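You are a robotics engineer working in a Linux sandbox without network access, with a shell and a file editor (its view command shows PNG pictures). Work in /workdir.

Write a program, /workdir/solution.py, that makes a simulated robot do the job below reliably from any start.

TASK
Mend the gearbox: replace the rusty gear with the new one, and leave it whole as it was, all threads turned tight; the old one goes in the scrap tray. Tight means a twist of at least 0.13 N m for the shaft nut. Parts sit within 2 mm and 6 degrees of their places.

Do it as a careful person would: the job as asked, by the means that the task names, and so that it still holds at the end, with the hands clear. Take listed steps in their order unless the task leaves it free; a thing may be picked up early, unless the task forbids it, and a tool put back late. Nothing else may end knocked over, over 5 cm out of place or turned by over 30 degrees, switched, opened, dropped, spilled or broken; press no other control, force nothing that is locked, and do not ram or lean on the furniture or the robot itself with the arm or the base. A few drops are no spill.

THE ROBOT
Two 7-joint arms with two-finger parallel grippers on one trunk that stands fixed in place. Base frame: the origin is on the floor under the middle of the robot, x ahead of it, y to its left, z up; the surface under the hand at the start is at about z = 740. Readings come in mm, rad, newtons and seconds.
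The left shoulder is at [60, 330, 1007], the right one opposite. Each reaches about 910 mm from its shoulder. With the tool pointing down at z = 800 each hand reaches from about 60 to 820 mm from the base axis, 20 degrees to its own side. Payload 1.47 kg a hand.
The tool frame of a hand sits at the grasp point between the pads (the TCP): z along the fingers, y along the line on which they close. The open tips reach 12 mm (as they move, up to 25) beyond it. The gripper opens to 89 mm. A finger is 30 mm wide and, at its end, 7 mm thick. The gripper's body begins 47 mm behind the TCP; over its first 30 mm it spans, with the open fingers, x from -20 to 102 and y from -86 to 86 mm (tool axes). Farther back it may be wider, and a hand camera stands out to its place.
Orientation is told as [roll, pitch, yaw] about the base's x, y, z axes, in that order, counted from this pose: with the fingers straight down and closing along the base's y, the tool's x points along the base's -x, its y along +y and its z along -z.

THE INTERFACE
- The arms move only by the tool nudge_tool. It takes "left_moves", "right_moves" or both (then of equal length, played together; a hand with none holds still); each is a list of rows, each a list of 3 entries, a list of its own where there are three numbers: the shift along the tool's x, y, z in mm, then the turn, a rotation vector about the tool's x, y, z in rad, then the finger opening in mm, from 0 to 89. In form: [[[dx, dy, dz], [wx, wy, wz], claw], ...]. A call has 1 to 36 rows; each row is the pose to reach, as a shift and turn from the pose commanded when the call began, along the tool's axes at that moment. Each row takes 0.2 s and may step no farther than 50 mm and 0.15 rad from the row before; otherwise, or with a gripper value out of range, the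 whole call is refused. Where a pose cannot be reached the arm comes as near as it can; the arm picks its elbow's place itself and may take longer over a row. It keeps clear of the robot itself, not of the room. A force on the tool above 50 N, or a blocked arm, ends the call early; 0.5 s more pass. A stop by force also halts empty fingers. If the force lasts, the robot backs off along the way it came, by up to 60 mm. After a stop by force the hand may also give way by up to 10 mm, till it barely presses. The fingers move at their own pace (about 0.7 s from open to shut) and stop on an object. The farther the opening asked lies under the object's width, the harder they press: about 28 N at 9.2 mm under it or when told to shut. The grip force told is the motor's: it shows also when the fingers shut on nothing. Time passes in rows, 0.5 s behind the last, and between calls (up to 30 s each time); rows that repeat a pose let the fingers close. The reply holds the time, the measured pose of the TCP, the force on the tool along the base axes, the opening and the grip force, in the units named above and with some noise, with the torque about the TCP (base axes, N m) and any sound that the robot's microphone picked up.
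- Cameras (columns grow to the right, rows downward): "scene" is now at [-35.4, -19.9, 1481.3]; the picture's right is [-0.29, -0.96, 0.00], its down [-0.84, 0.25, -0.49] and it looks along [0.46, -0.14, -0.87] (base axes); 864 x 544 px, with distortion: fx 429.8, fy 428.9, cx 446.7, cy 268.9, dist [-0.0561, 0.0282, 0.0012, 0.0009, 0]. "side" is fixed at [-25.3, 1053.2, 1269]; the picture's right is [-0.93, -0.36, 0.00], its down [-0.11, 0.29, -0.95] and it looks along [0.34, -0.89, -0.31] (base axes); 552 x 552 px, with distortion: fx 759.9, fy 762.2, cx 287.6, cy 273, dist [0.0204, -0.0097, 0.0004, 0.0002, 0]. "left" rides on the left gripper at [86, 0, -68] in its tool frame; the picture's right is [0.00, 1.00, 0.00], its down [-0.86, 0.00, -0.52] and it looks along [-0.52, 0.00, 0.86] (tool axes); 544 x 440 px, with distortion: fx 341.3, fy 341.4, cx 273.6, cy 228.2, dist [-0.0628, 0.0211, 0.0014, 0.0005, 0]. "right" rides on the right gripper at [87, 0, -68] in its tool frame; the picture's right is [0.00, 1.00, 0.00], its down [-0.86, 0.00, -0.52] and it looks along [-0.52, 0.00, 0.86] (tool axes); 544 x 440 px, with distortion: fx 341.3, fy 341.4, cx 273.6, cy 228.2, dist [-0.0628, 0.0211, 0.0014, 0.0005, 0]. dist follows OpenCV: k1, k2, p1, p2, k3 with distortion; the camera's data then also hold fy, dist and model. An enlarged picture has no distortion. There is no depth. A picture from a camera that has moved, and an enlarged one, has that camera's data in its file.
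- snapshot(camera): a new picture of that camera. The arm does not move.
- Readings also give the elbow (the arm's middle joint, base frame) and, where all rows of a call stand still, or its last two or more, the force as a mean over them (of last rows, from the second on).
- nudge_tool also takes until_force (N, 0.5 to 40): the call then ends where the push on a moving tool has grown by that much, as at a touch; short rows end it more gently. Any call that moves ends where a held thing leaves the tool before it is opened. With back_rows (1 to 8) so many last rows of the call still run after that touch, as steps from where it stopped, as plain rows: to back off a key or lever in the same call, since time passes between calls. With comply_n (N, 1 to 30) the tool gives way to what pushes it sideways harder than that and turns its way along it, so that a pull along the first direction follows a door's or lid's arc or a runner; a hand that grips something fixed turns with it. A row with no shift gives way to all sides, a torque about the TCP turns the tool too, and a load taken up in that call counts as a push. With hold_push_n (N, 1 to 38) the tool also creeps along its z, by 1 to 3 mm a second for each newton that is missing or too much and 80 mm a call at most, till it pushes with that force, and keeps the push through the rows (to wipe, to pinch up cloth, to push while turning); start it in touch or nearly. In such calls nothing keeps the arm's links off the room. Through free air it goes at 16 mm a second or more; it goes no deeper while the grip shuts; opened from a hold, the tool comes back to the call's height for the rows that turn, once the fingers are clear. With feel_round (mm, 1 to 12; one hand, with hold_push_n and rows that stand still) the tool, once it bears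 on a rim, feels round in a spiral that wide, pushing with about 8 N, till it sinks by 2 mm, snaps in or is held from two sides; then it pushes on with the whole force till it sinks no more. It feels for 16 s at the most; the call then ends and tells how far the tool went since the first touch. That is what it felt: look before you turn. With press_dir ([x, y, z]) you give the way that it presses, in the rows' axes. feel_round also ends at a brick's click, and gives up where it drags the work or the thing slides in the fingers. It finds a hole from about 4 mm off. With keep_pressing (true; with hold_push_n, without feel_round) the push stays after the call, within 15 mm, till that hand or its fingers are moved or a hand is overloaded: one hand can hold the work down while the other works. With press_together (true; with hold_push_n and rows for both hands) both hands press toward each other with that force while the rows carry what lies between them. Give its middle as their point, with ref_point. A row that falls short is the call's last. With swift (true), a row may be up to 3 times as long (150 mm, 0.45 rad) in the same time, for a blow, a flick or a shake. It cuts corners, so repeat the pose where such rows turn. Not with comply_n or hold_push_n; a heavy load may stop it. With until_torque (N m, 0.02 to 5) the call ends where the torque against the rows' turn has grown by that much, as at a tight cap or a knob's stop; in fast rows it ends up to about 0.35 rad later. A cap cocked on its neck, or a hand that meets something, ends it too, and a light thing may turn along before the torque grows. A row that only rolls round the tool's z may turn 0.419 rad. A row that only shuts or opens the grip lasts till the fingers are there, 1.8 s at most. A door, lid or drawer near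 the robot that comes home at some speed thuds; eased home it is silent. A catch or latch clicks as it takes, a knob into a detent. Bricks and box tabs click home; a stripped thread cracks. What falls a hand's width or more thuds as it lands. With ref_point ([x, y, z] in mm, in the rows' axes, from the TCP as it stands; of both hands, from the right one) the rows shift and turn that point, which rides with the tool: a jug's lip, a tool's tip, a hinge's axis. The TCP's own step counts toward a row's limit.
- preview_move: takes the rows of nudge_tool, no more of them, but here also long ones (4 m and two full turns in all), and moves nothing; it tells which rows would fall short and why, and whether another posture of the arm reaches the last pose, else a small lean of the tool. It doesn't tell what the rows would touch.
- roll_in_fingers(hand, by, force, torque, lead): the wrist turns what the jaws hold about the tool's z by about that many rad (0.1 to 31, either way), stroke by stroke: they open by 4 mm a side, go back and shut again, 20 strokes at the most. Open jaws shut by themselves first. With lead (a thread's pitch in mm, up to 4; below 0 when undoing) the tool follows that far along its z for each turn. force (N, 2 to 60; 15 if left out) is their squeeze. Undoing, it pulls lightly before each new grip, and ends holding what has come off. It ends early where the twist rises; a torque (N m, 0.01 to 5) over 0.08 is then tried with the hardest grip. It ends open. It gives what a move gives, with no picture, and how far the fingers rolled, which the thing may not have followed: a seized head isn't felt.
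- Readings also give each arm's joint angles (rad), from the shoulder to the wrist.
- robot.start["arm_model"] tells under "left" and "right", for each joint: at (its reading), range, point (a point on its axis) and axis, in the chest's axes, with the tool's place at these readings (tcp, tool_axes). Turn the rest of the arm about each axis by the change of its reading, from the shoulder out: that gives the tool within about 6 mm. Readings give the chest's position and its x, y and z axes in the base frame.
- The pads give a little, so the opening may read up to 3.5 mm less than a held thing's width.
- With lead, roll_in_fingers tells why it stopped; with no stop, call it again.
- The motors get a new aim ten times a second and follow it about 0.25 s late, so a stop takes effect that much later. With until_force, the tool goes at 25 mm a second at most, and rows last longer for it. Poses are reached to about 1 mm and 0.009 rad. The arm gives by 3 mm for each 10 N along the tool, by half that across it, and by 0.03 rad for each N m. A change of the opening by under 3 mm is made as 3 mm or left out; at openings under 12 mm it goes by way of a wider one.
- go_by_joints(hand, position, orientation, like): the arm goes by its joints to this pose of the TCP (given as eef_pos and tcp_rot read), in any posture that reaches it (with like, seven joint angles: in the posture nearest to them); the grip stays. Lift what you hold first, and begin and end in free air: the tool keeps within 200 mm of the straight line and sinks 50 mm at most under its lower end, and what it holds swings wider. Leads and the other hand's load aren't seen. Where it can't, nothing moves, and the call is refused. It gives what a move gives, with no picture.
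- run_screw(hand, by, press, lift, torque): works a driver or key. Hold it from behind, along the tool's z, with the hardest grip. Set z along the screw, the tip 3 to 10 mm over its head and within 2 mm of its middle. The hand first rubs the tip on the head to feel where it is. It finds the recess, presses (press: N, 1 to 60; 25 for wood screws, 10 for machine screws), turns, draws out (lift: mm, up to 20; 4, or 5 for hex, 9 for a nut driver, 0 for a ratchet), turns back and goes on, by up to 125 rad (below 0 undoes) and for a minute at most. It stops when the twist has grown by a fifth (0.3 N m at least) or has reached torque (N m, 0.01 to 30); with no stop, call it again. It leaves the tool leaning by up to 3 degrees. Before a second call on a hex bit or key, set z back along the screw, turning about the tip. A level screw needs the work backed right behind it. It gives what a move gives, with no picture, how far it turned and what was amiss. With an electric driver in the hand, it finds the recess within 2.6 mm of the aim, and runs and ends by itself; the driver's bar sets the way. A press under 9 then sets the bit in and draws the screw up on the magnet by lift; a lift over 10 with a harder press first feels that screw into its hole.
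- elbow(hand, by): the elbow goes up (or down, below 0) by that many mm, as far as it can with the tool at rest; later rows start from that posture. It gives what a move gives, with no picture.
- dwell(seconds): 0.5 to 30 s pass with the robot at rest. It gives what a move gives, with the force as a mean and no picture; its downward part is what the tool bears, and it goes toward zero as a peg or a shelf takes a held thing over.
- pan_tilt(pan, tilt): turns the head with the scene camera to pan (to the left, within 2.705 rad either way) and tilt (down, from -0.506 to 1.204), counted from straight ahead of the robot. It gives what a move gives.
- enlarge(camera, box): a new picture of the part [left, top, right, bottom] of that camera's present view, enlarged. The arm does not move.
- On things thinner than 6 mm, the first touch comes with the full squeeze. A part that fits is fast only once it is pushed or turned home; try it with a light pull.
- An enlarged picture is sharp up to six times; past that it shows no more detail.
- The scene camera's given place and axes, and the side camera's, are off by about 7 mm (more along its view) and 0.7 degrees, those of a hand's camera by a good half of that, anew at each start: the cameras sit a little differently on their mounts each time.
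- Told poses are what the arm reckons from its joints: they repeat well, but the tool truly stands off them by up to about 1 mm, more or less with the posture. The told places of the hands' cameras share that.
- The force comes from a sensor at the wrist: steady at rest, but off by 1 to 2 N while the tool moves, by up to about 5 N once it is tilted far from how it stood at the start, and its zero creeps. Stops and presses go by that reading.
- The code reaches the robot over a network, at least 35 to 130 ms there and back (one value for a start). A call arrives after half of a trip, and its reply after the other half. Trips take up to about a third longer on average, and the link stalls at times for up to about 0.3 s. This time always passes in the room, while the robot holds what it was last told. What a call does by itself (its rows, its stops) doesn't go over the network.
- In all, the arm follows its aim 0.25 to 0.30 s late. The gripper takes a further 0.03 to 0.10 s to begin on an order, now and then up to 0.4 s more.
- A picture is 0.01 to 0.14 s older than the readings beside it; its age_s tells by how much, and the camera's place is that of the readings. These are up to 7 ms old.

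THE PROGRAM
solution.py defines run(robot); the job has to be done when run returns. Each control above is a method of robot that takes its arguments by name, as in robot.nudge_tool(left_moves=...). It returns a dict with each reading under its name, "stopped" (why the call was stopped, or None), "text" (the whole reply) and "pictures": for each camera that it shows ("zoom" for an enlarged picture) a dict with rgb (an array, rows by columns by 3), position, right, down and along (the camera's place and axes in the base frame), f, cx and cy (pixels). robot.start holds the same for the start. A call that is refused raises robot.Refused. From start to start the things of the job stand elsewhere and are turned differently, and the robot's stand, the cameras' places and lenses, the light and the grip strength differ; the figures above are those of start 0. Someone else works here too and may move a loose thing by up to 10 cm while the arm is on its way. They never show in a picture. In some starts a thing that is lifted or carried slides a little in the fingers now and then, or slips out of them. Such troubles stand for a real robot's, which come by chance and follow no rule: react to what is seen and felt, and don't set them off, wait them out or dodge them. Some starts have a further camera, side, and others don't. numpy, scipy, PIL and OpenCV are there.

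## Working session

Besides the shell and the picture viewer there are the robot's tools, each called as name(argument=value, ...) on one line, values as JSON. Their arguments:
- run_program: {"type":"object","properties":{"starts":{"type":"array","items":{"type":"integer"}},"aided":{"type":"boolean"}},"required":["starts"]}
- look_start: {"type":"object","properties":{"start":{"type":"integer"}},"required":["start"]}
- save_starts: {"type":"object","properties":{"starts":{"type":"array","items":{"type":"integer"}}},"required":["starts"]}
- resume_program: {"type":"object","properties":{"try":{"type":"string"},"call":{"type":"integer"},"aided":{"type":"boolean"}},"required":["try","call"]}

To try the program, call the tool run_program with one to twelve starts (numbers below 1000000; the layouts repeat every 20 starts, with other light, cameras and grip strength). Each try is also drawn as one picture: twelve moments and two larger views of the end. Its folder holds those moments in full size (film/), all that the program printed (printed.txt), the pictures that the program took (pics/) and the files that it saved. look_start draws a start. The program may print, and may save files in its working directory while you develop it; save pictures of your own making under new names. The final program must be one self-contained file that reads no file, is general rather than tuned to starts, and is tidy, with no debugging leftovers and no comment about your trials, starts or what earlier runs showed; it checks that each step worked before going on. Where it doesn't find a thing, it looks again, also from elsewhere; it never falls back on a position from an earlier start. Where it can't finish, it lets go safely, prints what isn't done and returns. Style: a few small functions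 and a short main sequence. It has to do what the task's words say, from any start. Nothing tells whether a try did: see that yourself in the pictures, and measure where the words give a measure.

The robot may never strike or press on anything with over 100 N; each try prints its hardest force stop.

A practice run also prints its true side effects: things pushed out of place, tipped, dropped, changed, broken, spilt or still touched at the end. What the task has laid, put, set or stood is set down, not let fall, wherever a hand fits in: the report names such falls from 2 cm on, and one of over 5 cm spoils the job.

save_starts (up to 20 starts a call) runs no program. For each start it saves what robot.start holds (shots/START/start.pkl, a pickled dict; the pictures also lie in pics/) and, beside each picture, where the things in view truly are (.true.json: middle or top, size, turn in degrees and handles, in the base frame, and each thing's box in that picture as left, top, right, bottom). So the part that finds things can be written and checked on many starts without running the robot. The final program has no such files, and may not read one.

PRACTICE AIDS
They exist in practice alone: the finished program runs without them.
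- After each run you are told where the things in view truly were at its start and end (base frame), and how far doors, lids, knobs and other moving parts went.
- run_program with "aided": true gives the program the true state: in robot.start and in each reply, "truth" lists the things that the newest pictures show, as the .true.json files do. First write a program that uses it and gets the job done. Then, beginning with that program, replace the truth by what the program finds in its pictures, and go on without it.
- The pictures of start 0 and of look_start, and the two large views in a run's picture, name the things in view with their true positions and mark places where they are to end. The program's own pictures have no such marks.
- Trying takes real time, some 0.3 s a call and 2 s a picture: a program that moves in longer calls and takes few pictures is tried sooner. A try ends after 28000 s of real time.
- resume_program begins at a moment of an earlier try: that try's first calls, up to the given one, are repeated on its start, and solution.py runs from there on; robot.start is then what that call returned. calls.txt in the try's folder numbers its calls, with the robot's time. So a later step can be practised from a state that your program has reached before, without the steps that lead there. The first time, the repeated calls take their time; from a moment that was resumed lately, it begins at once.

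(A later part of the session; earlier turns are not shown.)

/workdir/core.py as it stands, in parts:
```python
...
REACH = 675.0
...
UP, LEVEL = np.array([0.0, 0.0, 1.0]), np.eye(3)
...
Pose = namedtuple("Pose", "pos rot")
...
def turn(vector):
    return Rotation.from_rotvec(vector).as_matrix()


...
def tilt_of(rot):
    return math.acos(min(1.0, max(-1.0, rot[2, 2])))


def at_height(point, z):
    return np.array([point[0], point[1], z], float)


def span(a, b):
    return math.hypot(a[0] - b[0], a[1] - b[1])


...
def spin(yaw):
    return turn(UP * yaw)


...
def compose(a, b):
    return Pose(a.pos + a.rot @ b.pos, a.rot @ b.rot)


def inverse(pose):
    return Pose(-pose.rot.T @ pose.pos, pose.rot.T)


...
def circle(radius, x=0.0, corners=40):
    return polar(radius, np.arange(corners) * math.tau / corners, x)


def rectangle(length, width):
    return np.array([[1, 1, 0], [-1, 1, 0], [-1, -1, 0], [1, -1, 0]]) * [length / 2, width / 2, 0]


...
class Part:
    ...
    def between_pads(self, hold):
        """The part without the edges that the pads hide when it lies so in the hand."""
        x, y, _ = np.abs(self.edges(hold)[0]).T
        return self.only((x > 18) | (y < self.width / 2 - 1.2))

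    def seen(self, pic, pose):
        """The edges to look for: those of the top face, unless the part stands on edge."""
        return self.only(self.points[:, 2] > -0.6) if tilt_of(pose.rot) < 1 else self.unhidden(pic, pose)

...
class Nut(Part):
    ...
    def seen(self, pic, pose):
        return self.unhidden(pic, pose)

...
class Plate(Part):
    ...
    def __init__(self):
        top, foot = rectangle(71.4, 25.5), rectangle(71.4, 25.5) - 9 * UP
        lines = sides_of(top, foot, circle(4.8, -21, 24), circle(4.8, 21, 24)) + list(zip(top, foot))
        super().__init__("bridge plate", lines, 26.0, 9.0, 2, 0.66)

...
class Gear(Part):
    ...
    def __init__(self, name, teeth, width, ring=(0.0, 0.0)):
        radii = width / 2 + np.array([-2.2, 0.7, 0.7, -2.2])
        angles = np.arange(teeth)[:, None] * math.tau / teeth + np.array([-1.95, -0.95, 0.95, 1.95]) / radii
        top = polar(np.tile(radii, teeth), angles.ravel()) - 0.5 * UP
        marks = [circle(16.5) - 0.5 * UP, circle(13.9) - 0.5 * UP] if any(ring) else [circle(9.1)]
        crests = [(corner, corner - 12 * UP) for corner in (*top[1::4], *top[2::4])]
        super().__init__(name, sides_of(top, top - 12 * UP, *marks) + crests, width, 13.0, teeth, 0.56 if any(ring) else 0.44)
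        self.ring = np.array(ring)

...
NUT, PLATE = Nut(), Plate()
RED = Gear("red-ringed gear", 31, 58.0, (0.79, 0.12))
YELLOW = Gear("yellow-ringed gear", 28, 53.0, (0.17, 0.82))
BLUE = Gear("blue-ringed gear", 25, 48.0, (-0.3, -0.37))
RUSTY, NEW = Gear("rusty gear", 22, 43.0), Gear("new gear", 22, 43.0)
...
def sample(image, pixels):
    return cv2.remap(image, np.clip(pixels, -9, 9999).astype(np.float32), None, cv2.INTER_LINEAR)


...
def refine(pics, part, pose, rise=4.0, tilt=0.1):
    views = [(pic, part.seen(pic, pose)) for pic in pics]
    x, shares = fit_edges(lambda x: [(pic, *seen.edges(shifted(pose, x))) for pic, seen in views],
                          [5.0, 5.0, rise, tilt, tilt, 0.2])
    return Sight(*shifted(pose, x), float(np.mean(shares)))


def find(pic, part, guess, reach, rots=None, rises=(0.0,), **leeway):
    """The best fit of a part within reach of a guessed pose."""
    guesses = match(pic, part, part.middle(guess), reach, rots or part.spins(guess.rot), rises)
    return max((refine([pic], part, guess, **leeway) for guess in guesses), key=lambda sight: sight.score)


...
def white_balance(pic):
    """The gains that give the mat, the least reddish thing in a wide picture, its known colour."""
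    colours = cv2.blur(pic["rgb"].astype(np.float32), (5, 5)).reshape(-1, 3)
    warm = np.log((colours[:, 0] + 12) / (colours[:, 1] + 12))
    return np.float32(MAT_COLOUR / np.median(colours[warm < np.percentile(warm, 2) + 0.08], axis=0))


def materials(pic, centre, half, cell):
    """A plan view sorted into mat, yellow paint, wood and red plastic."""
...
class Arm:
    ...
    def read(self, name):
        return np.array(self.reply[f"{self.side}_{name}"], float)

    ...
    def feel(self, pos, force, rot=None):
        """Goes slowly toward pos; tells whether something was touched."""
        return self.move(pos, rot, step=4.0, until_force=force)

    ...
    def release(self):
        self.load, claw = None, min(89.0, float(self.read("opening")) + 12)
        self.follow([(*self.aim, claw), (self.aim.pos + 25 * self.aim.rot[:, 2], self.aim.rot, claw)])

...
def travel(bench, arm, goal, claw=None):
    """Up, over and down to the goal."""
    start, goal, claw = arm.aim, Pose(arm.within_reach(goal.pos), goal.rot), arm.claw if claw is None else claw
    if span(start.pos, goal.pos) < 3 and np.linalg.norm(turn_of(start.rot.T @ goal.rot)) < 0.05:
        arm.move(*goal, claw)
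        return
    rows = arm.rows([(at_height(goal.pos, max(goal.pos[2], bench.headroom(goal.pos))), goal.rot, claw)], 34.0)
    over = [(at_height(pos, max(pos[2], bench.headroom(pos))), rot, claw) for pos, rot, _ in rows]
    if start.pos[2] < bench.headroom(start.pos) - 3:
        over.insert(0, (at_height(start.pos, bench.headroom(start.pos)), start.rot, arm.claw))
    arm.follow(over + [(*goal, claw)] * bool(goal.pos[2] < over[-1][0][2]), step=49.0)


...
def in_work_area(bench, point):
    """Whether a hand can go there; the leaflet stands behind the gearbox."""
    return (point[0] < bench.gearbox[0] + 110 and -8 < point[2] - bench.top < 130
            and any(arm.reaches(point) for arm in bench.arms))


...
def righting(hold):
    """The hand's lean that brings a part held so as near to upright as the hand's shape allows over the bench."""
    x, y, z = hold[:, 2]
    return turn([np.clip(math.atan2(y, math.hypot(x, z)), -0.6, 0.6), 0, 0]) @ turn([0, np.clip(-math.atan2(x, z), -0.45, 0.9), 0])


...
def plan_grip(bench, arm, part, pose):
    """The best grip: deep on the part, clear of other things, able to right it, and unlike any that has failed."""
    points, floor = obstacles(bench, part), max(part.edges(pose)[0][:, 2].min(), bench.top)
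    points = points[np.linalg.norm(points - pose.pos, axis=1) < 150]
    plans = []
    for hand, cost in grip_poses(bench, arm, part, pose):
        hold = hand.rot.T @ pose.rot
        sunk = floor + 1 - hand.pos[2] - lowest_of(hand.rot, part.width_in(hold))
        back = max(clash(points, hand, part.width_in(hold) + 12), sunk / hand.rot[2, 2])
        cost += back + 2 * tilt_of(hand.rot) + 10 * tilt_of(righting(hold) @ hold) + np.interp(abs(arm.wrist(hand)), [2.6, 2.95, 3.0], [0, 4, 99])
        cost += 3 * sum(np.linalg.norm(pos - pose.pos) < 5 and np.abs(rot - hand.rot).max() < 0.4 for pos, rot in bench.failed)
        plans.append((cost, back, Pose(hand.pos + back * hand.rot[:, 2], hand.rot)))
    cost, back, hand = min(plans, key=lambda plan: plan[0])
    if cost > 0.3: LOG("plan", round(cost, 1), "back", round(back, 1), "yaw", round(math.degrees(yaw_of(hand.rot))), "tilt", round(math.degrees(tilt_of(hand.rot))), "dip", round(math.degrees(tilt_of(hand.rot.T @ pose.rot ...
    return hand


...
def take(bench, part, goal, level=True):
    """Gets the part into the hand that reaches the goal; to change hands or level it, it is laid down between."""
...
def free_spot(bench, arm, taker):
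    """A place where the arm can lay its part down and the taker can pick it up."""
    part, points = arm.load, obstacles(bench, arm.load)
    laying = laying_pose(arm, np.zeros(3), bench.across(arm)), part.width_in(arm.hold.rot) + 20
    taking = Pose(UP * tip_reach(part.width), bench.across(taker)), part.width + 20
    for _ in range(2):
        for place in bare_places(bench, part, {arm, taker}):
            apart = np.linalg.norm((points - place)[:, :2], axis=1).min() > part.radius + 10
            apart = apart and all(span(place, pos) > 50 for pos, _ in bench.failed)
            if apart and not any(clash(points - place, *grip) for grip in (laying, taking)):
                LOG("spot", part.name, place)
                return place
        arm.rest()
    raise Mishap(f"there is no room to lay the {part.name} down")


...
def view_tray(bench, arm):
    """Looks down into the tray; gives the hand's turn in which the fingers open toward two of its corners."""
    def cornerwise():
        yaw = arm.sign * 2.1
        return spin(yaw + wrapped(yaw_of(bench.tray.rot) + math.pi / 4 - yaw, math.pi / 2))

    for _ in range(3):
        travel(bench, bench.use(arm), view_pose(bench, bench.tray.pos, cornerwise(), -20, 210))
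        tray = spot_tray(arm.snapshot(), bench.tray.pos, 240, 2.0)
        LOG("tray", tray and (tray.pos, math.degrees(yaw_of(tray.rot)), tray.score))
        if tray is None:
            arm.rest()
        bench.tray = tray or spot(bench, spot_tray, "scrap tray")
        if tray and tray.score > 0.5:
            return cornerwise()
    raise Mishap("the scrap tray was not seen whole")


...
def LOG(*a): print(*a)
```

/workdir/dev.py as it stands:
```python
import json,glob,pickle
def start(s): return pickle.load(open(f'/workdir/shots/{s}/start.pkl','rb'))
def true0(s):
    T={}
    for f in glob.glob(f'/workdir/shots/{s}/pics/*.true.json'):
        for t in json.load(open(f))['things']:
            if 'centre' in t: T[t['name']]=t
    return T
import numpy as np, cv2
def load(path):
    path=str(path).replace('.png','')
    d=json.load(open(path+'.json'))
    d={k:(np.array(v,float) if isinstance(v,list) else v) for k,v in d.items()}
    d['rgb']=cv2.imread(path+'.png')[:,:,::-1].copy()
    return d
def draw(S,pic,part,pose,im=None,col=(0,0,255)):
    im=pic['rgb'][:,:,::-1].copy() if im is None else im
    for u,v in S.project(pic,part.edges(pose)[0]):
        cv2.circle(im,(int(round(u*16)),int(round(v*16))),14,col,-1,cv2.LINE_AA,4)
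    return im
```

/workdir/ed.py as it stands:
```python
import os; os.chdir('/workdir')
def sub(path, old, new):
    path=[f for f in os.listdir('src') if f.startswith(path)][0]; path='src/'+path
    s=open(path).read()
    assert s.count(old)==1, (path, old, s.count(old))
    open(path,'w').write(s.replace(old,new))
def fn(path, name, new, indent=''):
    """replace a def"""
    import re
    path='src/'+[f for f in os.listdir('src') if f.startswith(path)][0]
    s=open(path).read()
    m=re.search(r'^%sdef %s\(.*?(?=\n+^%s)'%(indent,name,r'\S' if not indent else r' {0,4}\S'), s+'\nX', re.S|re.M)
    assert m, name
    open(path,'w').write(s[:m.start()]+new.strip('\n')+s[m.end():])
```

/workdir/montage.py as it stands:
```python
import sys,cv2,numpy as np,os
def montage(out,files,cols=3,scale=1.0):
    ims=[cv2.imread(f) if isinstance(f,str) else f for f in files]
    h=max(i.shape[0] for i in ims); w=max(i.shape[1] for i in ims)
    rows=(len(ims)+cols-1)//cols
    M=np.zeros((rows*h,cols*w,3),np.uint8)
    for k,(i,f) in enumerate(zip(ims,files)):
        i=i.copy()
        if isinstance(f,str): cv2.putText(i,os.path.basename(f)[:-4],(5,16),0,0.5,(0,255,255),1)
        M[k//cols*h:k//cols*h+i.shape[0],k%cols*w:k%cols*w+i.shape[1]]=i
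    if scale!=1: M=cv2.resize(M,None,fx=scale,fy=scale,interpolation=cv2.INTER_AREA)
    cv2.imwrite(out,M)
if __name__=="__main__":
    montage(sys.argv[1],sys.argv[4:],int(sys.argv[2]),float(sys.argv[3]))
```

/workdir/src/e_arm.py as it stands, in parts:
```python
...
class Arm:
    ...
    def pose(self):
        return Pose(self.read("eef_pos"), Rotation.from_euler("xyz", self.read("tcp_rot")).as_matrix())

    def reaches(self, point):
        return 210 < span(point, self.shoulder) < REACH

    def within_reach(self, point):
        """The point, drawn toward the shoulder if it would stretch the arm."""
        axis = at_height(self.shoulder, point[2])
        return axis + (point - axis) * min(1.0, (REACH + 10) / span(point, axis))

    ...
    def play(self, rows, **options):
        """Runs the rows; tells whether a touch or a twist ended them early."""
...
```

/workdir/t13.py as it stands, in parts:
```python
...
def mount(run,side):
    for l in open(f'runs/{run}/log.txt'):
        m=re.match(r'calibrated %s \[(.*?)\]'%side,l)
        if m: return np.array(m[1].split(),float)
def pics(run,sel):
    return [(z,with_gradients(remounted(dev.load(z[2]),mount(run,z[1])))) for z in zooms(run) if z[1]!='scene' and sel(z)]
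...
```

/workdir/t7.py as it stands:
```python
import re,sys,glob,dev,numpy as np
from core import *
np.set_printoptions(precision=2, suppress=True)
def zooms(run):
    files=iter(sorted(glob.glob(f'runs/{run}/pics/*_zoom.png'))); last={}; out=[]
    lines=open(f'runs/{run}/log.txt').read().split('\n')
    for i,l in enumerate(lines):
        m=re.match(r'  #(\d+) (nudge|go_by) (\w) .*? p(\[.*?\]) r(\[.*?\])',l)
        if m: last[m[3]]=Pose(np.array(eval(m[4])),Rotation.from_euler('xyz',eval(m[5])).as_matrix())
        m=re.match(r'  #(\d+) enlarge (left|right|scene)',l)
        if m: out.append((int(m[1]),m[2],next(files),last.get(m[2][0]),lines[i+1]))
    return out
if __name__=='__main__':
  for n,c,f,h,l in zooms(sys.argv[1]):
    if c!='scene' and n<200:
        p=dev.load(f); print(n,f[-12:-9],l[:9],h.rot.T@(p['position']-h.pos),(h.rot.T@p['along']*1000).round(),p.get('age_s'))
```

```bash
cd /workdir && cat > t25.py <<'E'
import glob,re,sys
import numpy as np
np.set_printoptions(precision=2,suppress=True,linewidth=200)
D={}
for f in sorted(sum([glob.glob(f'runs/{p}_start*/log.txt') for p in sys.argv[1:]],[])):
    L=open(f).read().split('\n')
    for k,l in enumerate(L):
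        if l.startswith('hold'):
            name=l[5:l.index('[')].strip(); a=[np.array(x.split(),float) for x in re.findall(r'\[([^\]]*)\]',l)]
            D.setdefault(name,[]).append([*a[1],a[0][1],float(l.split()[-1])])
            if name=='new gear' and a[1][0]<-1: print(f,L[k-1],a[1])
for n,v in D.items():
    v=np.array(v); print(n,len(v),'median',np.median(v,0),'mad',1.48*np.median(np.abs(v-np.median(v,0)),0)); print('   ',np.sort(v[:,0]).round(1))
E
python3 t25.py 018 023; cat t13.py | head -40
```

```text
runs/018_start41/log.txt   #168 enlarge right [-1.42 -0.39  0.19]
runs/023_start107/log.txt   #162 enlarge right [-1.59  0.3   0.09]
runs/023_start150/log.txt   #128 enlarge right [-1.4  -0.76  0.41]
runs/023_start155/log.txt   #128 enlarge right [-1.08  0.57  0.62]
runs/023_start163/log.txt   #186 enlarge right [-1.26 -0.26 -0.78]
runs/023_start40/log.txt   #128 enlarge right [-1.36 -0.24  0.81]
runs/023_start57/log.txt   #146 enlarge right [-1.03  0.54  0.5 ]
new gear 23 median [-0.84  0.09  0.02 -0.06  0.75] mad [0.53 0.56 0.59 0.1  0.01]
    [-1.6 -1.4 -1.4 -1.4 -1.3 -1.1 -1.  -1.  -1.  -0.9 -0.8 -0.8 -0.8 -0.7 -0.6 -0.6 -0.5 -0.4 -0.2 -0.1  0.1  0.3  0.4]
blue-ringed gear 22 median [-0.15  0.1  -0.29 -0.01  0.86] mad [0.22 0.34 0.23 0.15 0.03]
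    [-0.6 -0.5 -0.4 -0.4 -0.3 -0.2 -0.2 -0.2 -0.2 -0.2 -0.2 -0.1 -0.1 -0.  -0.   0.   0.2  0.2  0.2  0.3  0.6  0.8]
yellow-ringed gear 21 median [-0.09 -0.07 -0.2   0.02  0.84] mad [0.53 0.26 0.35 0.17 0.04]
    [-0.9 -0.6 -0.5 -0.5 -0.4 -0.4 -0.3 -0.3 -0.2 -0.1 -0.1  0.1  0.1  0.1  0.2  0.3  0.3  0.3  0.4  0.5  0.5]
red-ringed gear 21 median [-0.21 -0.1  -0.22 -0.03  0.84] mad [0.34 0.22 0.23 0.12 0.01]
    [-1.  -0.9 -0.7 -0.5 -0.4 -0.4 -0.4 -0.3 -0.3 -0.2 -0.2 -0.2 -0.2 -0.1 -0.   0.1  0.1  0.1  0.2  0.3  0.3]
bridge plate 21 median [-0.94 -0.06  0.54 -0.05  0.93] mad [0.35 0.42 0.15 0.14 0.01]
    [-2.3 -1.5 -1.2 -1.2 -1.1 -1.1 -1.1 -1.1 -1.  -1.  -0.9 -0.9 -0.7 -0.7 -0.7 -0.7 -0.6 -0.5 -0.4 -0.3  0.3]
shaft nut 21 median [ 0.43 -0.01 -0.7  -0.03  0.78] mad [0.65 0.38 0.55 0.19 0.09]
    [-1.3 -0.9 -0.7 -0.6 -0.3 -0.2  0.1  0.2  0.3  0.4  0.4  0.5  0.5  0.6  0.6  0.8  0.9  1.   1.   1.2  1.8]
from t7 import *
from montage import montage
import core
def mount(run,side):
    for l in open(f'runs/{run}/log.txt'):
        m=re.match(r'calibrated %s \[(.*?)\]'%side,l)
        if m: return np.array(m[1].split(),float)
def pics(run,sel):
    return [(z,with_gradients(remounted(dev.load(z[2]),mount(run,z[1])))) for z in zooms(run) if z[1]!='scene' and sel(z)]
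if __name__=='__main__':
  P=pics('016_start35',lambda z:z[4].startswith('guess shaft'))[:2]
  g=np.array([415,-210,740.])
  ims=[]
  for z,p in P:
    print(z[2],p['position'])
  for h in (30,34,38):
    a=[plan_view(p,g+UP*h,105,0.45)[0] for z,p in P]
    ims.append(np.clip((a[0]+a[1])/2*1.3,0,255).astype(np.uint8)[::-1,::-1,::-1].copy())
  montage('mine/a3.png',ims,3,1.1)
```

```bash
cd /workdir && cat t7.py | head -30 && ./sl 023_start150 186,204 190 && python3 montage.py mine/b3.png 3 0.9 runs/023_start150/pics/128_zoom.png runs/023_start40/pics/128_zoom.png runs/023_start174/pics/12[5-9]_zoom.png
```

```text
import re,sys,glob,dev,numpy as np
from core import *
np.set_printoptions(precision=2, suppress=True)
def zooms(run):
    files=iter(sorted(glob.glob(f'runs/{run}/pics/*_zoom.png'))); last={}; out=[]
    lines=open(f'runs/{run}/log.txt').read().split('\n')
    for i,l in enumerate(lines):
        m=re.match(r'  #(\d+) (nudge|go_by) (\w) .*? p(\[.*?\]) r(\[.*?\])',l)
        if m: last[m[3]]=Pose(np.array(eval(m[4])),Rotation.from_euler('xyz',eval(m[5])).as_matrix())
        m=re.match(r'  #(\d+) enlarge (left|right|scene)',l)
        if m: out.append((int(m[1]),m[2],next(files),last.get(m[2][0]),lines[i+1]))
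    return out
if __name__=='__main__':
  for n,c,f,h,l in zooms(sys.argv[1]):
    if c!='scene' and n<200:
        p=dev.load(f); print(n,f[-12:-9],l[:9],h.rot.T@(p['position']-h.pos),(h.rot.T@p['along']*1000).round(),p.get('age_s'))
tray (([ 311.453, -379.395, 775. ]), 87.91743469238281, np.float64(0.8968187967936198))
STEP fit the new gear
look new gear [363.866 276.791 766.664] -88.6 0.0 1.0 [-0.08 -0.07]
 #124 nudge r 4 {'force': 6.0} t221.2 p[363.6,277.4,788.5] r[0.0,0.007,-1.55] F[0.3,0.1,0.3] o54.4 j7 -0.248 
 TRUE new gear [416.0, -132.0, 872.0] -90.0 0
hold new gear [ -0.552 -0.113 -15.715] [-1.395 -0.757 0.415] [-0. -0.5 0.1] 0.75
 TRUE new gear [415.0, -131.0, 842.0] -90.0 0
 #130 nudge r 19 {'force': 5.0} t230.6 p[414.8,-129.8,858.5] r[0.0,0.004,-1.564] F[0.1,0.6,-1.0] o42.8 j7 -1.103 row 7 force
 TRUE new gear [415.0, -131.0, 836.0] -90.0 0[ WARN:0@0.011] global loadsave.cpp:275 findDecoder imread_('runs/023_start150/pics/128_zoom.png'): can't open/read file: check file path/integrity
[ WARN:0@0.012] global loadsave.cpp:275 findDecoder imread_('runs/023_start40/pics/128_zoom.png'): can't open/read file: check file path/integrity
[ WARN:0@0.012] global loadsave.cpp:275 findDecoder imread_('runs/023_start174/pics/12[5-9]_zoom.png'): can't open/read file: check file path/integrity
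Traceback (most recent call last):
  File "/workdir/montage.py", line 14, in <module>
    montage(sys.argv[1],sys.argv[4:],int(sys.argv[2]),float(sys.argv[3]))
    ~~~~~~~^^^^^^^^^^^^^^^^^^^^^^^^^^^^^^^^^^^^^^^^^^^^^^^^^^^^^^^^^^^^^^
  File "/workdir/montage.py", line 4, in montage
    h=max(i.shape[0] for i in ims); w=max(i.shape[1] for i in ims)
  File "/workdir/montage.py", line 4, in <genexpr>
    h=max(i.shape[0] for i in ims); w=max(i.shape[1] for i in ims)
          ^^^^^^^
AttributeError: 'NoneType' object has no attribute 'shape'
```

View /workdir/mine/b3.png

```text
The path /workdir/mine/b3.png does not exist. Please provide a valid path.
```

```bash
cd /workdir && cat > t26.py <<'E'
from t13 import *
ims=[]
for run,name,part in (('023_start150','hold new',NEW),('023_start40','hold new',NEW),('018_start41','hold bridge',PLATE)):
    z,p=pics(run,lambda z:z[4].startswith(name))[0]
    a=[np.array(x.split(),float) for x in re.findall(r'\[([^\]]*)\]',z[4])]
    hand=z[3]; hold=Pose(a[0]-a[1],LEVEL); pp=part.between_pads(hold)
    rots=[hand.rot@spin(x) for x in np.linspace(-.12,.12,7)]
    s=find(p,pp,compose(hand,hold),9,rots,(-6,-3,0),rise=10.0)
    print(z[4],compose(inverse(hand),s).pos,s.score)
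    ims.append(dev.draw(core,p,pp.seen(p,s),s))
montage('mine/b3.png',ims,3,1.1)
E
python3 t26.py
```

```text
hold new gear [ -0.552  -0.113 -15.715] [-1.395 -0.757  0.415] [-0.  -0.5  0.1] 0.75 [ -2.65   1.03 -15.55] 0.7455566160516038
hold new gear [ -0.876  -0.083 -14.379] [-1.36  -0.242  0.81 ] [-0.6 -0.4  0. ] 0.75 [ -1.91   0.9  -13.81] 0.7441116554165388
hold bridge plate [ -1.747  -0.17  -16.884] [-1.212  0.316  0.852] [ 0.4 -0.  -0. ] 0.88 [ -1.65  -1.88 -16.77] 0.8741461204520513
```

View /workdir/mine/b3.png

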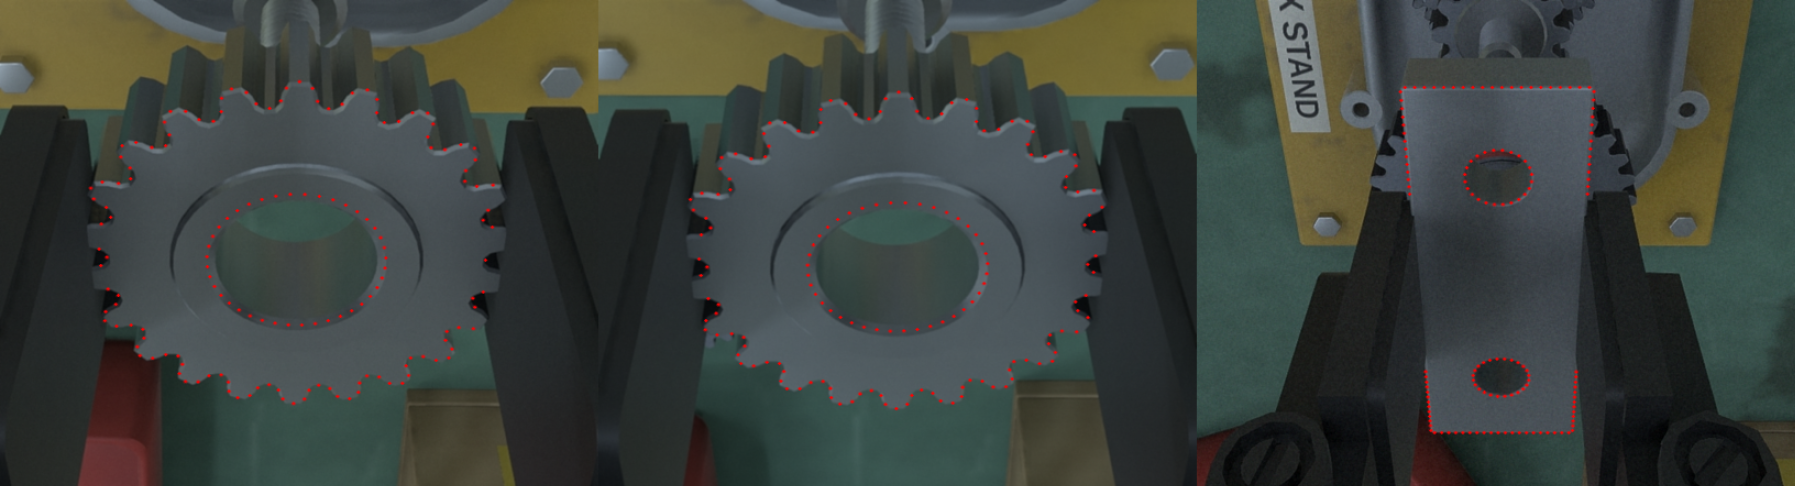

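```bash
cd /workdir && cat > t27.py <<'E'
from t13 import *
import types
from multiprocessing import Pool
src=open('core.py').read()
def variant(*subs):
    s=src
    for a,b in subs: assert a in s,a; s=s.replace(a,b)
    m=types.ModuleType('v'); exec(s,m.__dict__); return m
V=[core,variant(('[-2.2, 0.7, 0.7, -2.2]','[-2.05, 0.85, 0.85, -2.05]'),('rectangle(71.4, 25.5)','rectangle(71.9, 25.8)'),('[circle(9.1)]','[circle(12.7) - 0.5 * UP]')),
   variant(('[-2.2, 0.7, 0.7, -2.2]','[-2.05, 0.85, 0.85, -2.05]'),('rectangle(71.4, 25.5)','rectangle(71.7, 25.7)'))]
N={'new':'NEW','rusty':'RUSTY','blue-ringed':'BLUE','yellow-ringed':'YELLOW','red-ringed':'RED','bridge':'PLATE'}
def one(run):
    cv2.setNumThreads(1); out=[]
    for z,p in pics(run,lambda z:z[4][:4] in ('hold','look') and z[4].split()[1] in N and mount(run,z[1]) is not None):
        kind,n=z[4].split()[:2]; part=getattr(core,N[n])
        a=[np.array(x.split(),float) for x in re.findall(r'\[([^\]]*)\]',z[4])]
        if kind=='hold':
            hand=z[3]; hold=Pose(a[0],LEVEL); f=lambda q:q.between_pads(hold)
            s=find(p,f(part),compose(hand,hold),5,[hand.rot@spin(x) for x in np.linspace(-.12,.12,5)],(0,),rise=10.0); kw=dict(rise=10.)
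        else:
            yaw,tilt,sc=map(float,z[4].split(']')[1].split('[')[0].split())
            if tilt>0 or sc<0.5: continue
            s=Pose(a[0]+UP*part.height/2,spin(math.radians(yaw))); f=lambda q:q; kw=dict(tilt=1e-4)
        r=[m.refine([p],f(getattr(m,N[n])),s,**kw) for m in V]
        if kind=='hold': v=[[a[1][0]+((x.pos-r[0].pos)@hand.rot)[0],x.score] for x in r]
        else:
            hs=np.array([740,752,744,780,793,806,819,832.])+part.height; k=np.abs(hs-s.pos[2]).argmin()
            if abs(hs[k]-s.pos[2])>2: continue
            kind='look' if k<3 else 'seat'; v=[[x.pos[2]-hs[k],x.score] for x in r]
        out.append((kind,n,v))
    return out
with Pool(2) as P: R=sum(P.map(one,[f[5:] for f in glob.glob('runs/023_start*')]),[])
for key in sorted({r[:2] for r in R}):
    v=np.array([r[2] for r in R if r[:2]==key]); print(key,len(v),'med',np.median(v[...,0],0),'sd',v[...,0].std(0),'score',np.median(v[...,1],0),v[...,1].min(0))
E
time python3 t27.py
```

```text
('hold', 'blue-ringed') 12 med [-0.12 -0.07 -0.07] sd [0.29 0.29 0.29] score [0.86 0.83 0.83] [0.83 0.79 0.79]
('hold', 'bridge') 11 med [-0.94 -0.07 -0.37] sd [0.27 0.29 0.28] score [0.93 0.94 0.94] [0.85 0.89 0.9 ]
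('hold', 'new') 13 med [-0.99 -0.8  -0.49] sd [0.53 0.43 0.55] score [0.75 0.78 0.74] [0.73 0.73 0.71]
('hold', 'red-ringed') 11 med [-0.22 -0.16 -0.16] sd [0.21 0.21 0.21] score [0.84 0.87 0.87] [0.79 0.84 0.84]
('hold', 'yellow-ringed') 11 med [0.11 0.16 0.16] sd [0.31 0.32 0.32] score [0.83 0.81 0.81] [0.81 0.77 0.77]
('look', 'blue-ringed') 14 med [ 0.39 -0.02 -0.02] sd [1.5  1.68 1.68] score [0.99 0.99 0.99] [0.2  0.26 0.26]
('look', 'bridge') 11 med [ 0.61 -0.51 -0.11] sd [0.52 0.52 0.51] score [0.99 1.   1.  ] [0.99 0.99 0.99]
('look', 'new') 3 med [ 0.78 -0.51 -0.17] sd [0.61 0.64 0.62] score [1.   0.99 0.98] [0.99 0.99 0.97]
('look', 'red-ringed') 12 med [ 0.19 -0.32 -0.32] sd [1.48 1.72 1.72] score [1.   0.99 0.99] [0.12 0.13 0.13]
('look', 'rusty') 10 med [ 1.37 -0.1   0.47] sd [1.05 0.42 0.9 ] score [0.75 0.7  0.73] [0.44 0.59 0.42]
('look', 'yellow-ringed') 14 med [0.46 0.13 0.13] sd [1.53 1.55 1.55] score [0.99 0.98 0.98] [0.27 0.32 0.32]
('seat', 'blue-ringed') 24 med [0.64 0.53 0.53] sd [1.13 1.41 1.41] score [0.88 0.88 0.88] [0.24 0.13 0.13]
('seat', 'bridge') 23 med [ 0.64 -0.43 -0.03] sd [0.5  0.51 0.5 ] score [0.88 0.87 0.87] [0.27 0.25 0.25]
('seat', 'new') 14 med [-0.17 -1.59 -1.28] sd [0.42 0.92 0.55] score [0.84 0.88 0.84] [0.14 0.3  0.14]
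('seat', 'red-ringed') 23 med [0.48 0.28 0.28] sd [0.93 1.2  1.2 ] score [0.8  0.78 0.78] [0.14 0.14 0.14]
('seat', 'rusty') 11 med [1.85 0.13 0.83] sd [0.84 1.54 1.1 ] score [0.69 0.56 0.68] [0.13 0.11 0.12]
('seat', 'yellow-ringed') 23 med [0.47 0.37 0.37] sd [0.76 0.76 0.76] score [0.84 0.83 0.83] [0.15 0.17 0.17]
real	0m12.144s
user	0m21.500s
sys	0m1.370s
```

```bash
cd /workdir && cat > e2.py <<'E'
from ed import *
sub('b','[-2.2, 0.7, 0.7, -2.2]','[-2.08, 0.82, 0.82, -2.08]')
sub('b','rectangle(71.4, 25.5), rectangle(71.4, 25.5)','rectangle(71.8, 25.7), rectangle(71.8, 25.7)')
sub('h','''    for _ in range(2):
        left = arm.pose().pos[2] - goal.pos[2]
        if left > slack:
            arm.play([(goal.pos + gap * UP, goal.rot, arm.claw) for gap in ladder if gap < left], until_force=5.0)
''','''    for _ in range(3):
        left, foot = arm.pose().pos[2] - goal.pos[2], at_height(arm.aim.pos, goal.pos[2])
        if left > slack:
            arm.play([(foot + gap * UP, goal.rot, arm.claw) for gap in ladder if gap < left], until_force=5.0)
''')
fn('e','reaches','''    def reaches(self, point, leaning=0.0):
        """Whether the hand can work at the point; by leaning it gains a little."""
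        return 210 - leaning < span(point, self.shoulder) < REACH + leaning
''',indent='    ')
fn('e','within_reach','''    def shortfall(self, hand):
        """The shift that brings a pose of the hand within the arm's reach."""
        wrist = at_height(hand.pos + 240 * hand.rot[:, 2], 0) - at_height(self.shoulder, 0)
        stretch = np.linalg.norm(wrist)
        return wrist * (np.clip(stretch, 185, REACH + 10) / stretch - 1)
''',indent='    ')
sub('f','Pose(arm.within_reach(goal.pos), goal.rot)','Pose(goal.pos + arm.shortfall(goal), goal.rot)')
sub('g','any(arm.reaches(point) for arm in bench.arms))','any(arm.reaches(point, 70) for arm in bench.arms))')
sub('g','''        cost += back + 2 * tilt_of(hand.rot) + 10 * tilt_of(righting(hold) @ hold) + np.interp(abs(arm.wrist(hand)), [2.6, 2.95, 3.0], [0, 4, 99])
        cost += 3 * sum(np.linalg.norm(pos - pose.pos) < 5 and np.abs(rot - hand.rot).max() < 0.4 for pos, rot in bench.failed)
''','''        cost += back + 2 * tilt_of(hand.rot) + 10 * tilt_of(righting(hold) @ hold)
        cost += np.linalg.norm(arm.shortfall(hand)) + np.interp(abs(arm.wrist(hand)), [2.6, 2.95, 3.0], [0, 4, 99])
        cost += 3 * sum(np.linalg.norm(pos - pose.pos) < 5 and np.abs(rot - hand.rot).max() < 0.4
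                        for pos, rot in bench.failed)
''')
E
python3 e2.py && ./mk && sed -n 24,42p src/e_arm.py; cat inj.py; cat t18.py | head -30; ./sl 023_start163 | grep -n "MISHAP"
```

```text
        return Pose(self.read("eef_pos"), Rotation.from_euler("xyz", self.read("tcp_rot")).as_matrix())

    def reaches(self, point, leaning=0.0):
        """Whether the hand can work at the point; by leaning it gains a little."""
        return 210 - leaning < span(point, self.shoulder) < REACH + leaning

    def shortfall(self, hand):
        """The shift that brings a pose of the hand within the arm's reach."""
        wrist = at_height(hand.pos + 240 * hand.rot[:, 2], 0) - at_height(self.shoulder, 0)
        stretch = np.linalg.norm(wrist)
        return wrist * (np.clip(stretch, 185, REACH + 10) / stretch - 1)

    def bearing(self, point):
        return math.atan2(point[1] - self.shoulder[1], point[0] - self.shoulder[0])

    def wrist(self, pose):
        """The angle of the last joint at this pose."""
        return wrapped(self.sign * (yaw_of(pose.rot) - self.bearing(pose.pos)) - math.pi)


import random
_travel, _rng, _dropped = travel, random.Random(), {}
def travel(bench, arm, goal, claw=None):
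    part = arm.load
    key = (part, span(goal.pos, bench.gearbox) < 50) if part else None
    if part and span(arm.aim.pos, goal.pos) > 50 and key not in _dropped:
        _dropped[key] = 1
        if _rng.random() < (0.9 if part is NUT else 0.5):
            k = _rng.uniform(0.05, 0.95)
            p = arm.aim.pos + k * (goal.pos - arm.aim.pos)
            _travel(bench, arm, Pose(at_height(p, bench.headroom(p)), arm.aim.rot))
            LOG("INJECT", part.name, arm.aim.pos - at_height(bench.gearbox, 740))
            v = (goal.pos - p) * [1, 1, 0]; v = v / np.linalg.norm(v) * _rng.uniform(0, 15)
            q = at_height(p + v, max(bench.headroom(p + v), arm.aim.pos[2]))
            arm.play([(q, arm.aim.rot, part.width + 8), (q, arm.aim.rot, part.width + 8), (q, arm.aim.rot, part.width + 8), (q, arm.aim.rot, part.width - 12)])
            arm.move(arm.aim.pos, claw=part.width - 12)
    _travel(bench, arm, goal, claw)
_run = run
def run(robot):
    _rng.seed(SEED + float(robot.start["left_eef_pos"][0]) + float(robot.start["pictures"]["scene"]["f"]))
    _run(robot)
SEED = 1
# offline planner test
import dev,time,core
from core import *
np.set_printoptions(precision=1, suppress=True)
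class R: start=dev.start(0)
def bench_at(x,y,parts=(PLATE,RED,YELLOW,BLUE,RUSTY)):
    b=Bench(R); b.gearbox=np.array([x,y,841.]); out=spin(-math.pi/2); b.yaw=-math.pi/2
    under=b.gearbox+[0,-21,0]
    b.seats={NUT:Pose(under+15*UP,out),PLATE:Pose(b.gearbox,out)}
    for l,p in enumerate((RED,YELLOW,BLUE,RUSTY)): b.seats[p]=Pose(under-UP*(9+13*l),out)
    b.where.update({p:b.seats[p] for p in parts}); b.tray=Pose(np.array([x-100,y-270,775.]),LEVEL)
    return b
if __name__=='__main__':
  for g,a in (((415,90),0),((565,-60),1),((415,-210),1)):
    b=bench_at(*g); arm=b.arms[a]
    for rel,rot in (((-51,-15,29),spin(.3)),((-53,-11,14),turn([math.pi,0,0])),((-58,-27,29),LEVEL),((0,-85,29),LEVEL),((-30,-72,29),LEVEL),((66,-10,29),LEVEL)):
        t=time.time(); print(g,rel,end=' '); plan_grip(b,arm,NUT,Pose(np.array([*g,740.])+rel,rot))
  print(time.time()-t)
62:MISHAP the yellow has left the fingers
104:MISHAP the new gear has left the fingers
128:MISHAP the fingers did not get round the blue
159:MISHAP the red has left the fingers
```

```bash
cd /workdir && cat > inj2.py <<'E'

import random
_park, _rng, _plan = park, random.Random(), {}
def park(bench, part):
    if part not in _plan:
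        return _park(bench, part)
    arm = take(bench, part, bench.gearbox, level=False)
    r, b = _plan.pop(part)
    u = np.array([math.cos(b), math.sin(b), 0])
    p = at_height(arm.shoulder, bench.top + 42) + r * u
    rot = spin(b + arm.sign * 2.9) @ turn([0, -0.26, 0])
    travel(bench, arm, Pose(p, rot))
    arm.feel(p - 30 * UP, 3.0)
    LOG("INJECT", part.name, r, arm.pose().pos, p)
    arm.release()
    bench.where[part] = Pose(at_height(p + 90 * spin(_rng.uniform(-0.5, 0.5)) @ u, bench.top + part.height), LEVEL)
_run = run
def run(robot):
    _rng.seed(float(robot.start["left_eef_pos"][0]))
    for part, b in zip(_rng.sample([NUT, PLATE, RED, YELLOW, BLUE], 2), (-0.15, 0.45)):
        _plan[part] = (_rng.uniform(160, 180) / math.cos(b), b)
    _run(robot)
E
./mk inj2.py; python3 - <<'E'
import core as S, numpy as np
from dev import *
for i in (0,10,13,15):
    p=start(i)['pictures']['scene']; p=dict(p,rgb=p['rgb']*S.white_balance(p)); m,pl=S.materials(p,np.array([400.,0,740]),500,4.)
    row=m['mat'][:,np.abs(pl[0,:,1]+150).argmin()]; print(i,pl[row>0,0,0].min(), true0(i)['gearbox case']['centre'],true0(i)['scrap tray']['centre'])
E
```

```text
0 180.0 [415.0, -110.0, 796.0] [299.0, -418.0, 757.0]
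10 180.0 [415.0, -110.0, 796.0] [311.0, -380.0, 757.0]
13 188.0 [415.0, -10.0, 796.0] [329.0, -249.0, 757.0]
15 184.0 [415.0, -210.0, 796.0] [349.0, -509.0, 757.0]
```

run_program(starts=[35,115,135,33,113,133], aided=true)

```text
start 35: the program ran to its end; ended at 524 s after 306 calls; force stops 0; side effects: none; picture: runs/025_start35/film.png
truly, at the start (base frame, mm): new gear middle [360.0, 127.0, 766.0], turned -89.0 degrees; blue-ringed gear middle [415.0, -231.0, 799.0], turned -90.0 degrees; yellow-ringed gear middle [415.0, -231.0, 812.0], turned -90.0 degrees; red-ringed gear middle [415.0, -231.0, 825.0], turned -90.0 degrees; bridge plate middle [415.0, -210.0, 836.0], turned -90.0 degrees; shaft nut middle [415.0, -231.0, 848.0], turned -90.0 degrees; rusty gear middle [415.0, -231.0, 786.0], turned -90.0 degrees; scrap tray top [349.0, -509.0, 744.0], turned -76.0 degrees; scrap tray middle [349.0, -509.0, 757.0], turned -76.0 degrees; cloth tote middle [650.0, -585.0, 786.0], turned -90.0 degrees; gearbox case middle [415.0, -210.0, 796.0], turned -90.0 degrees; spare gear board middle [320.0, 47.0, 752.0], turned -89.0 degrees
truly, at the end (base frame, mm): new gear middle [415.0, -231.0, 786.0], turned -90.0 degrees; blue-ringed gear middle [415.0, -231.0, 799.0], turned -90.0 degrees; yellow-ringed gear middle [415.0, -231.0, 812.0], turned -90.0 degrees; red-ringed gear middle [415.0, -231.0, 825.0], turned 95.0 degrees; bridge plate middle [415.0, -210.0, 836.0], turned -90.0 degrees; shaft nut middle [415.0, -231.0, 848.0], turned 53.0 degrees; rusty gear middle [350.0, -507.0, 750.0], turned -121.0 degrees; scrap tray top [349.0, -509.0, 744.0], turned -76.0 degrees; scrap tray middle [349.0, -509.0, 757.0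], turned -76.0 degrees
Setback: the fingers did not get round the blue-ringed gear

start 115: the program ran to its end; ended at 523 s after 301 calls; force stops 0; side effects: none; picture: runs/025_start115/film.png
truly, at the start (base frame, mm): new gear middle [360.0, 127.0, 766.0], turned -89.0 degrees; blue-ringed gear middle [415.0, -231.0, 799.0], turned -90.0 degrees; yellow-ringed gear middle [415.0, -231.0, 812.0], turned -90.0 degrees; red-ringed gear middle [415.0, -231.0, 825.0], turned -90.0 degrees; bridge plate middle [415.0, -210.0, 836.0], turned -90.0 degrees; shaft nut middle [415.0, -231.0, 848.0], turned -90.0 degrees; rusty gear middle [415.0, -231.0, 786.0], turned -90.0 degrees; scrap tray top [349.0, -509.0, 744.0], turned -76.0 degrees; scrap tray middle [349.0, -509.0, 757.0], turned -76.0 degrees; yellow wiping cloth middle [544.0, 91.0, 756.0], its own corners [[504.0, 128.0, 741.0], [590.0, 98.0, 741.0], [486.0, 36.0, 766.0], [437.0, 130.0, 742.0]], 32% lying open; spare gear board middle [320.0, 47.0, 752.0], turned -89.0 degrees; gearbox case middle [415.0, -210.0, 796.0], turned -90.0 degrees; gearbox leaflet middle [709.0, -181.0, 873.0], turned -90.0 degrees; cloth tote middle [650.0, -585.0, 786.0], turned -90.0 degrees; red wiping cloth middle [724.0, 91.0, 761.0], its own corners [[807.0, 162.0, 741.0], [706.0, 120.0, 741.0], [646.0, 65.0, 741.0], [770.0, 102.0, 744.0]], 19% lying open; white wiping cloth middle [528.0, 321.0, 763.0], its own corners [[542.0, 230.0, 741.0], [554.0, 315.0, 741.0], [535.0, 405.0, 741.0], [525.0, 248.0, 749.0]], 18% lying open
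truly, at the end (base frame, mm): new gear middle [415.0, -231.0, 786.0], turned -90.0 degrees; blue-ringed gear middle [415.0, -231.0, 799.0], turned -90.0 degrees; yellow-ringed gear middle [415.0, -231.0, 812.0], turned -90.0 degrees; red-ringed gear middle [415.0, -231.0, 825.0], turned 131.0 degrees; bridge plate middle [415.0, -210.0, 836.0], turned -90.0 degrees; shaft nut middle [415.0, -231.0, 848.0], turned -9.0 degrees; rusty gear middle [348.0, -506.0, 750.0], turned -120.0 degrees; scrap tray top [349.0, -509.0, 744.0], turned -76.0 degrees; scrap tray middle [349.0, -509.0, 757.0], turned -76.0 degrees
Setback: the fingers did not get round the shaft nut

start 135: the program ran to its end; ended at 515 s after 296 calls; force stops 0; side effects: none; picture: runs/025_start135/film.png
truly, at the start (base frame, mm): new gear middle [360.0, 128.0, 766.0], turned -89.0 degrees; blue-ringed gear middle [415.0, -231.0, 799.0], turned -90.0 degrees; yellow-ringed gear middle [415.0, -231.0, 812.0], turned -90.0 degrees; red-ringed gear middle [415.0, -231.0, 825.0], turned -90.0 degrees; bridge plate middle [415.0, -210.0, 836.0], turned -90.0 degrees; shaft nut middle [415.0, -231.0, 848.0], turned -90.0 degrees; rusty gear middle [415.0, -231.0, 786.0], turned -90.0 degrees; scrap tray top [349.0, -509.0, 744.0], turned -75.0 degrees; yellow wiping cloth middle [544.0, 91.0, 756.0], its own corners [[504.0, 128.0, 741.0], [590.0, 98.0, 741.0], [486.0, 36.0, 766.0], [437.0, 130.0, 742.0]], 32% lying open; spare gear board middle [320.0, 47.0, 752.0], turned -89.0 degrees; gearbox case middle [415.0, -210.0, 796.0], turned -90.0 degrees; gearbox leaflet middle [709.0, -181.0, 873.0], turned -90.0 degrees; scrap tray middle [349.0, -509.0, 757.0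], turned -75.0 degrees; red wiping cloth middle [724.0, 92.0, 761.0], its own corners [[807.0, 162.0, 741.0], [706.0, 121.0, 741.0], [646.0, 65.0, 741.0], [770.0, 102.0, 744.0]], 19% lying open
truly, at the end (base frame, mm): new gear middle [415.0, -231.0, 786.0], turned -90.0 degrees; blue-ringed gear middle [415.0, -231.0, 799.0], turned -90.0 degrees; yellow-ringed gear middle [415.0, -231.0, 812.0], turned -90.0 degrees; red-ringed gear middle [415.0, -231.0, 825.0], turned 130.0 degrees; bridge plate middle [416.0, -210.0, 836.0], turned -91.0 degrees; shaft nut middle [415.0, -231.0, 848.0], turned 53.0 degrees; rusty gear middle [349.0, -507.0, 750.0], turned -117.0 degrees; scrap tray top [349.0, -509.0, 744.0], turned -75.0 degrees; scrap tray middle [349.0, -509.0, 757.0], turned -75.0 degrees

start 33: the program ran to its end; ended at 445 s after 255 calls; force stops 1, the hardest at 50 N; side effects: none; picture: runs/025_start33/film.png
truly, at the start (base frame, mm): new gear middle [365.0, 345.0, 766.0], turned -86.0 degrees; blue-ringed gear middle [415.0, -31.0, 799.0], turned -90.0 degrees; yellow-ringed gear middle [415.0, -31.0, 812.0], turned -90.0 degrees; red-ringed gear middle [415.0, -31.0, 825.0], turned -90.0 degrees; bridge plate middle [415.0, -10.0, 836.0], turned -90.0 degrees; shaft nut middle [415.0, -31.0, 848.0], turned -90.0 degrees; rusty gear middle [415.0, -31.0, 786.0], turned -90.0 degrees; scrap tray top [329.0, -249.0, 744.0], turned -115.0 degrees; spare gear board middle [331.0, 263.0, 752.0], turned -86.0 degrees; gearbox case middle [415.0, -10.0, 796.0], turned -90.0 degrees; scrap tray middle [329.0, -249.0, 757.0], turned -115.0 degrees; yellow wiping cloth middle [544.0, 291.0, 756.0], its own corners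 [[504.0, 328.0, 741.0], [590.0, 298.0, 741.0], [486.0, 236.0, 766.0], [437.0, 330.0, 742.0]], 32% lying open
truly, at the end (base frame, mm): new gear middle [415.0, -31.0, 786.0], turned -90.0 degrees; blue-ringed gear middle [415.0, -31.0, 799.0], turned -4.0 degrees; yellow-ringed gear middle [415.0, -31.0, 812.0], turned -90.0 degrees; red-ringed gear middle [415.0, -31.0, 825.0], turned -113.0 degrees; bridge plate middle [416.0, -10.0, 836.0], turned -90.0 degrees; shaft nut middle [415.0, -31.0, 848.0], turned 112.0 degrees; rusty gear middle [330.0, -248.0, 750.0], turned -70.0 degrees; scrap tray top [329.0, -249.0, 744.0], turned -115.0 degrees; white wiping cloth middle [528.0, 521.0, 763.0], its own corners [[542.0, 430.0, 741.0], [554.0, 515.0, 741.0], [535.0, 605.0, 741.0], [525.0, 448.0, 749.0]], 18% lying open; spare gear board middle [331.0, 263.0, 752.0], turned -86.0 degrees; scrap tray middle [329.0, -249.0, 757.0], turned -115.0 degrees

start 113: the program ran to its end; ended at 508 s after 285 calls; force stops 0; side effects: none; picture: runs/025_start113/film.png
truly, at the start (base frame, mm): new gear middle [365.0, 345.0, 766.0], turned -86.0 degrees; blue-ringed gear middle [415.0, -31.0, 799.0], turned -90.0 degrees; yellow-ringed gear middle [415.0, -31.0, 812.0], turned -90.0 degrees; red-ringed gear middle [415.0, -31.0, 825.0], turned -90.0 degrees; bridge plate middle [415.0, -10.0, 836.0], turned -90.0 degrees; shaft nut middle [415.0, -31.0, 848.0], turned -90.0 degrees; rusty gear middle [415.0, -31.0, 786.0], turned -90.0 degrees; scrap tray top [329.0, -249.0, 744.0], turned -115.0 degrees; scrap tray middle [329.0, -249.0, 757.0], turned -115.0 degrees; spare gear board middle [331.0, 263.0, 752.0], turned -86.0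 degrees; gearbox case middle [415.0, -10.0, 796.0], turned -90.0 degrees; yellow wiping cloth middle [544.0, 291.0, 756.0], its own corners [[504.0, 328.0, 741.0], [590.0, 298.0, 741.0], [486.0, 236.0, 766.0], [437.0, 330.0, 742.0]], 32% lying open; gearbox leaflet middle [690.0, 9.0, 873.0], turned -88.0 degrees
truly, at the end (base frame, mm): new gear middle [415.0, -31.0, 787.0], turned -90.0 degrees; blue-ringed gear middle [415.0, -31.0, 799.0], turned -61.0 degrees; yellow-ringed gear middle [415.0, -31.0, 812.0], turned -90.0 degrees; red-ringed gear middle [415.0, -31.0, 825.0], turned -90.0 degrees; bridge plate middle [415.0, -10.0, 836.0], turned -90.0 degrees; shaft nut middle [207.0, 325.0, 750.0], turned 74.0 degrees; rusty gear middle [330.0, -251.0, 750.0], turned -70.0 degrees; scrap tray top [329.0, -249.0, 744.0], turned -115.0 degrees; white wiping cloth middle [528.0, 521.0, 763.0], its own corners [[542.0, 430.0, 741.0], [554.0, 515.0, 741.0], [535.0, 605.0, 741.0], [525.0, 448.0, 749.0]], 18% lying open; spare gear board middle [331.0, 263.0, 752.0], turned -86.0 degrees; scrap tray middle [329.0, -249.0, 757.0], turned -115.0 degrees
Setback: the fingers did not get round the shaft nut
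Setback: the fingers did not get round the shaft nut
Setback: the fingers did not get round the shaft nut
Setback: the fingers did not get round the shaft nut
Setback: the fingers did not get round the shaft nut
Setback: the fingers did not get round the shaft nut
Setback: the fingers did not get round the shaft nut
Setback: the fingers did not get round the shaft nut
Giving up: too many setbacks. Not done: tighten the nut, take the hands away.

start 133: the program ran to its end; ended at 474 s after 280 calls; force stops 0; side effects: none; picture: runs/025_start133/film.png
truly, at the start (base frame, mm): new gear middle [365.0, 345.0, 766.0], turned -86.0 degrees; blue-ringed gear middle [415.0, -31.0, 799.0], turned -90.0 degrees; yellow-ringed gear middle [415.0, -31.0, 812.0], turned -90.0 degrees; red-ringed gear middle [415.0, -31.0, 825.0], turned -90.0 degrees; bridge plate middle [415.0, -10.0, 836.0], turned -90.0 degrees; shaft nut middle [415.0, -31.0, 848.0], turned -90.0 degrees; rusty gear middle [415.0, -31.0, 786.0], turned -90.0 degrees; scrap tray top [329.0, -249.0, 744.0], turned -115.0 degrees; gearbox case middle [415.0, -10.0, 796.0], turned -90.0 degrees; spare gear board middle [331.0, 263.0, 752.0], turned -86.0 degrees; scrap tray middle [329.0, -249.0, 757.0], turned -115.0 degrees; yellow wiping cloth middle [544.0, 291.0, 756.0], its own corners [[504.0, 328.0, 741.0], [590.0, 298.0, 741.0], [486.0, 236.0, 766.0], [437.0, 330.0, 742.0]], 32% lying open; gearbox leaflet middle [690.0, 9.0, 873.0], turned -88.0 degrees
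truly, at the end (base frame, mm): new gear middle [415.0, -31.0, 786.0], turned -90.0 degrees; blue-ringed gear middle [415.0, -31.0, 799.0], turned -90.0 degrees; yellow-ringed gear middle [415.0, -31.0, 812.0], turned -116.0 degrees; red-ringed gear middle [415.0, -31.0, 825.0], turned -90.0 degrees; bridge plate middle [415.0, -10.0, 836.0], turned -90.0 degrees; shaft nut middle [415.0, -31.0, 848.0], turned -128.0 degrees; rusty gear middle [329.0, -249.0, 750.0], turned -66.0 degrees; scrap tray top [329.0, -249.0, 744.0], turned -115.0 degrees; white wiping cloth middle [528.0, 521.0, 763.0], its own corners [[542.0, 430.0, 741.0], [554.0, 515.0, 741.0], [535.0, 605.0, 741.0], [525.0, 448.0, 749.0]], 18% lying open; spare gear board middle [332.0, 260.0, 752.0], turned -85.0 degrees; scrap tray middle [329.0, -249.0, 757.0], turned -115.0 degrees
Setback: the bridge plate has left the fingers
```

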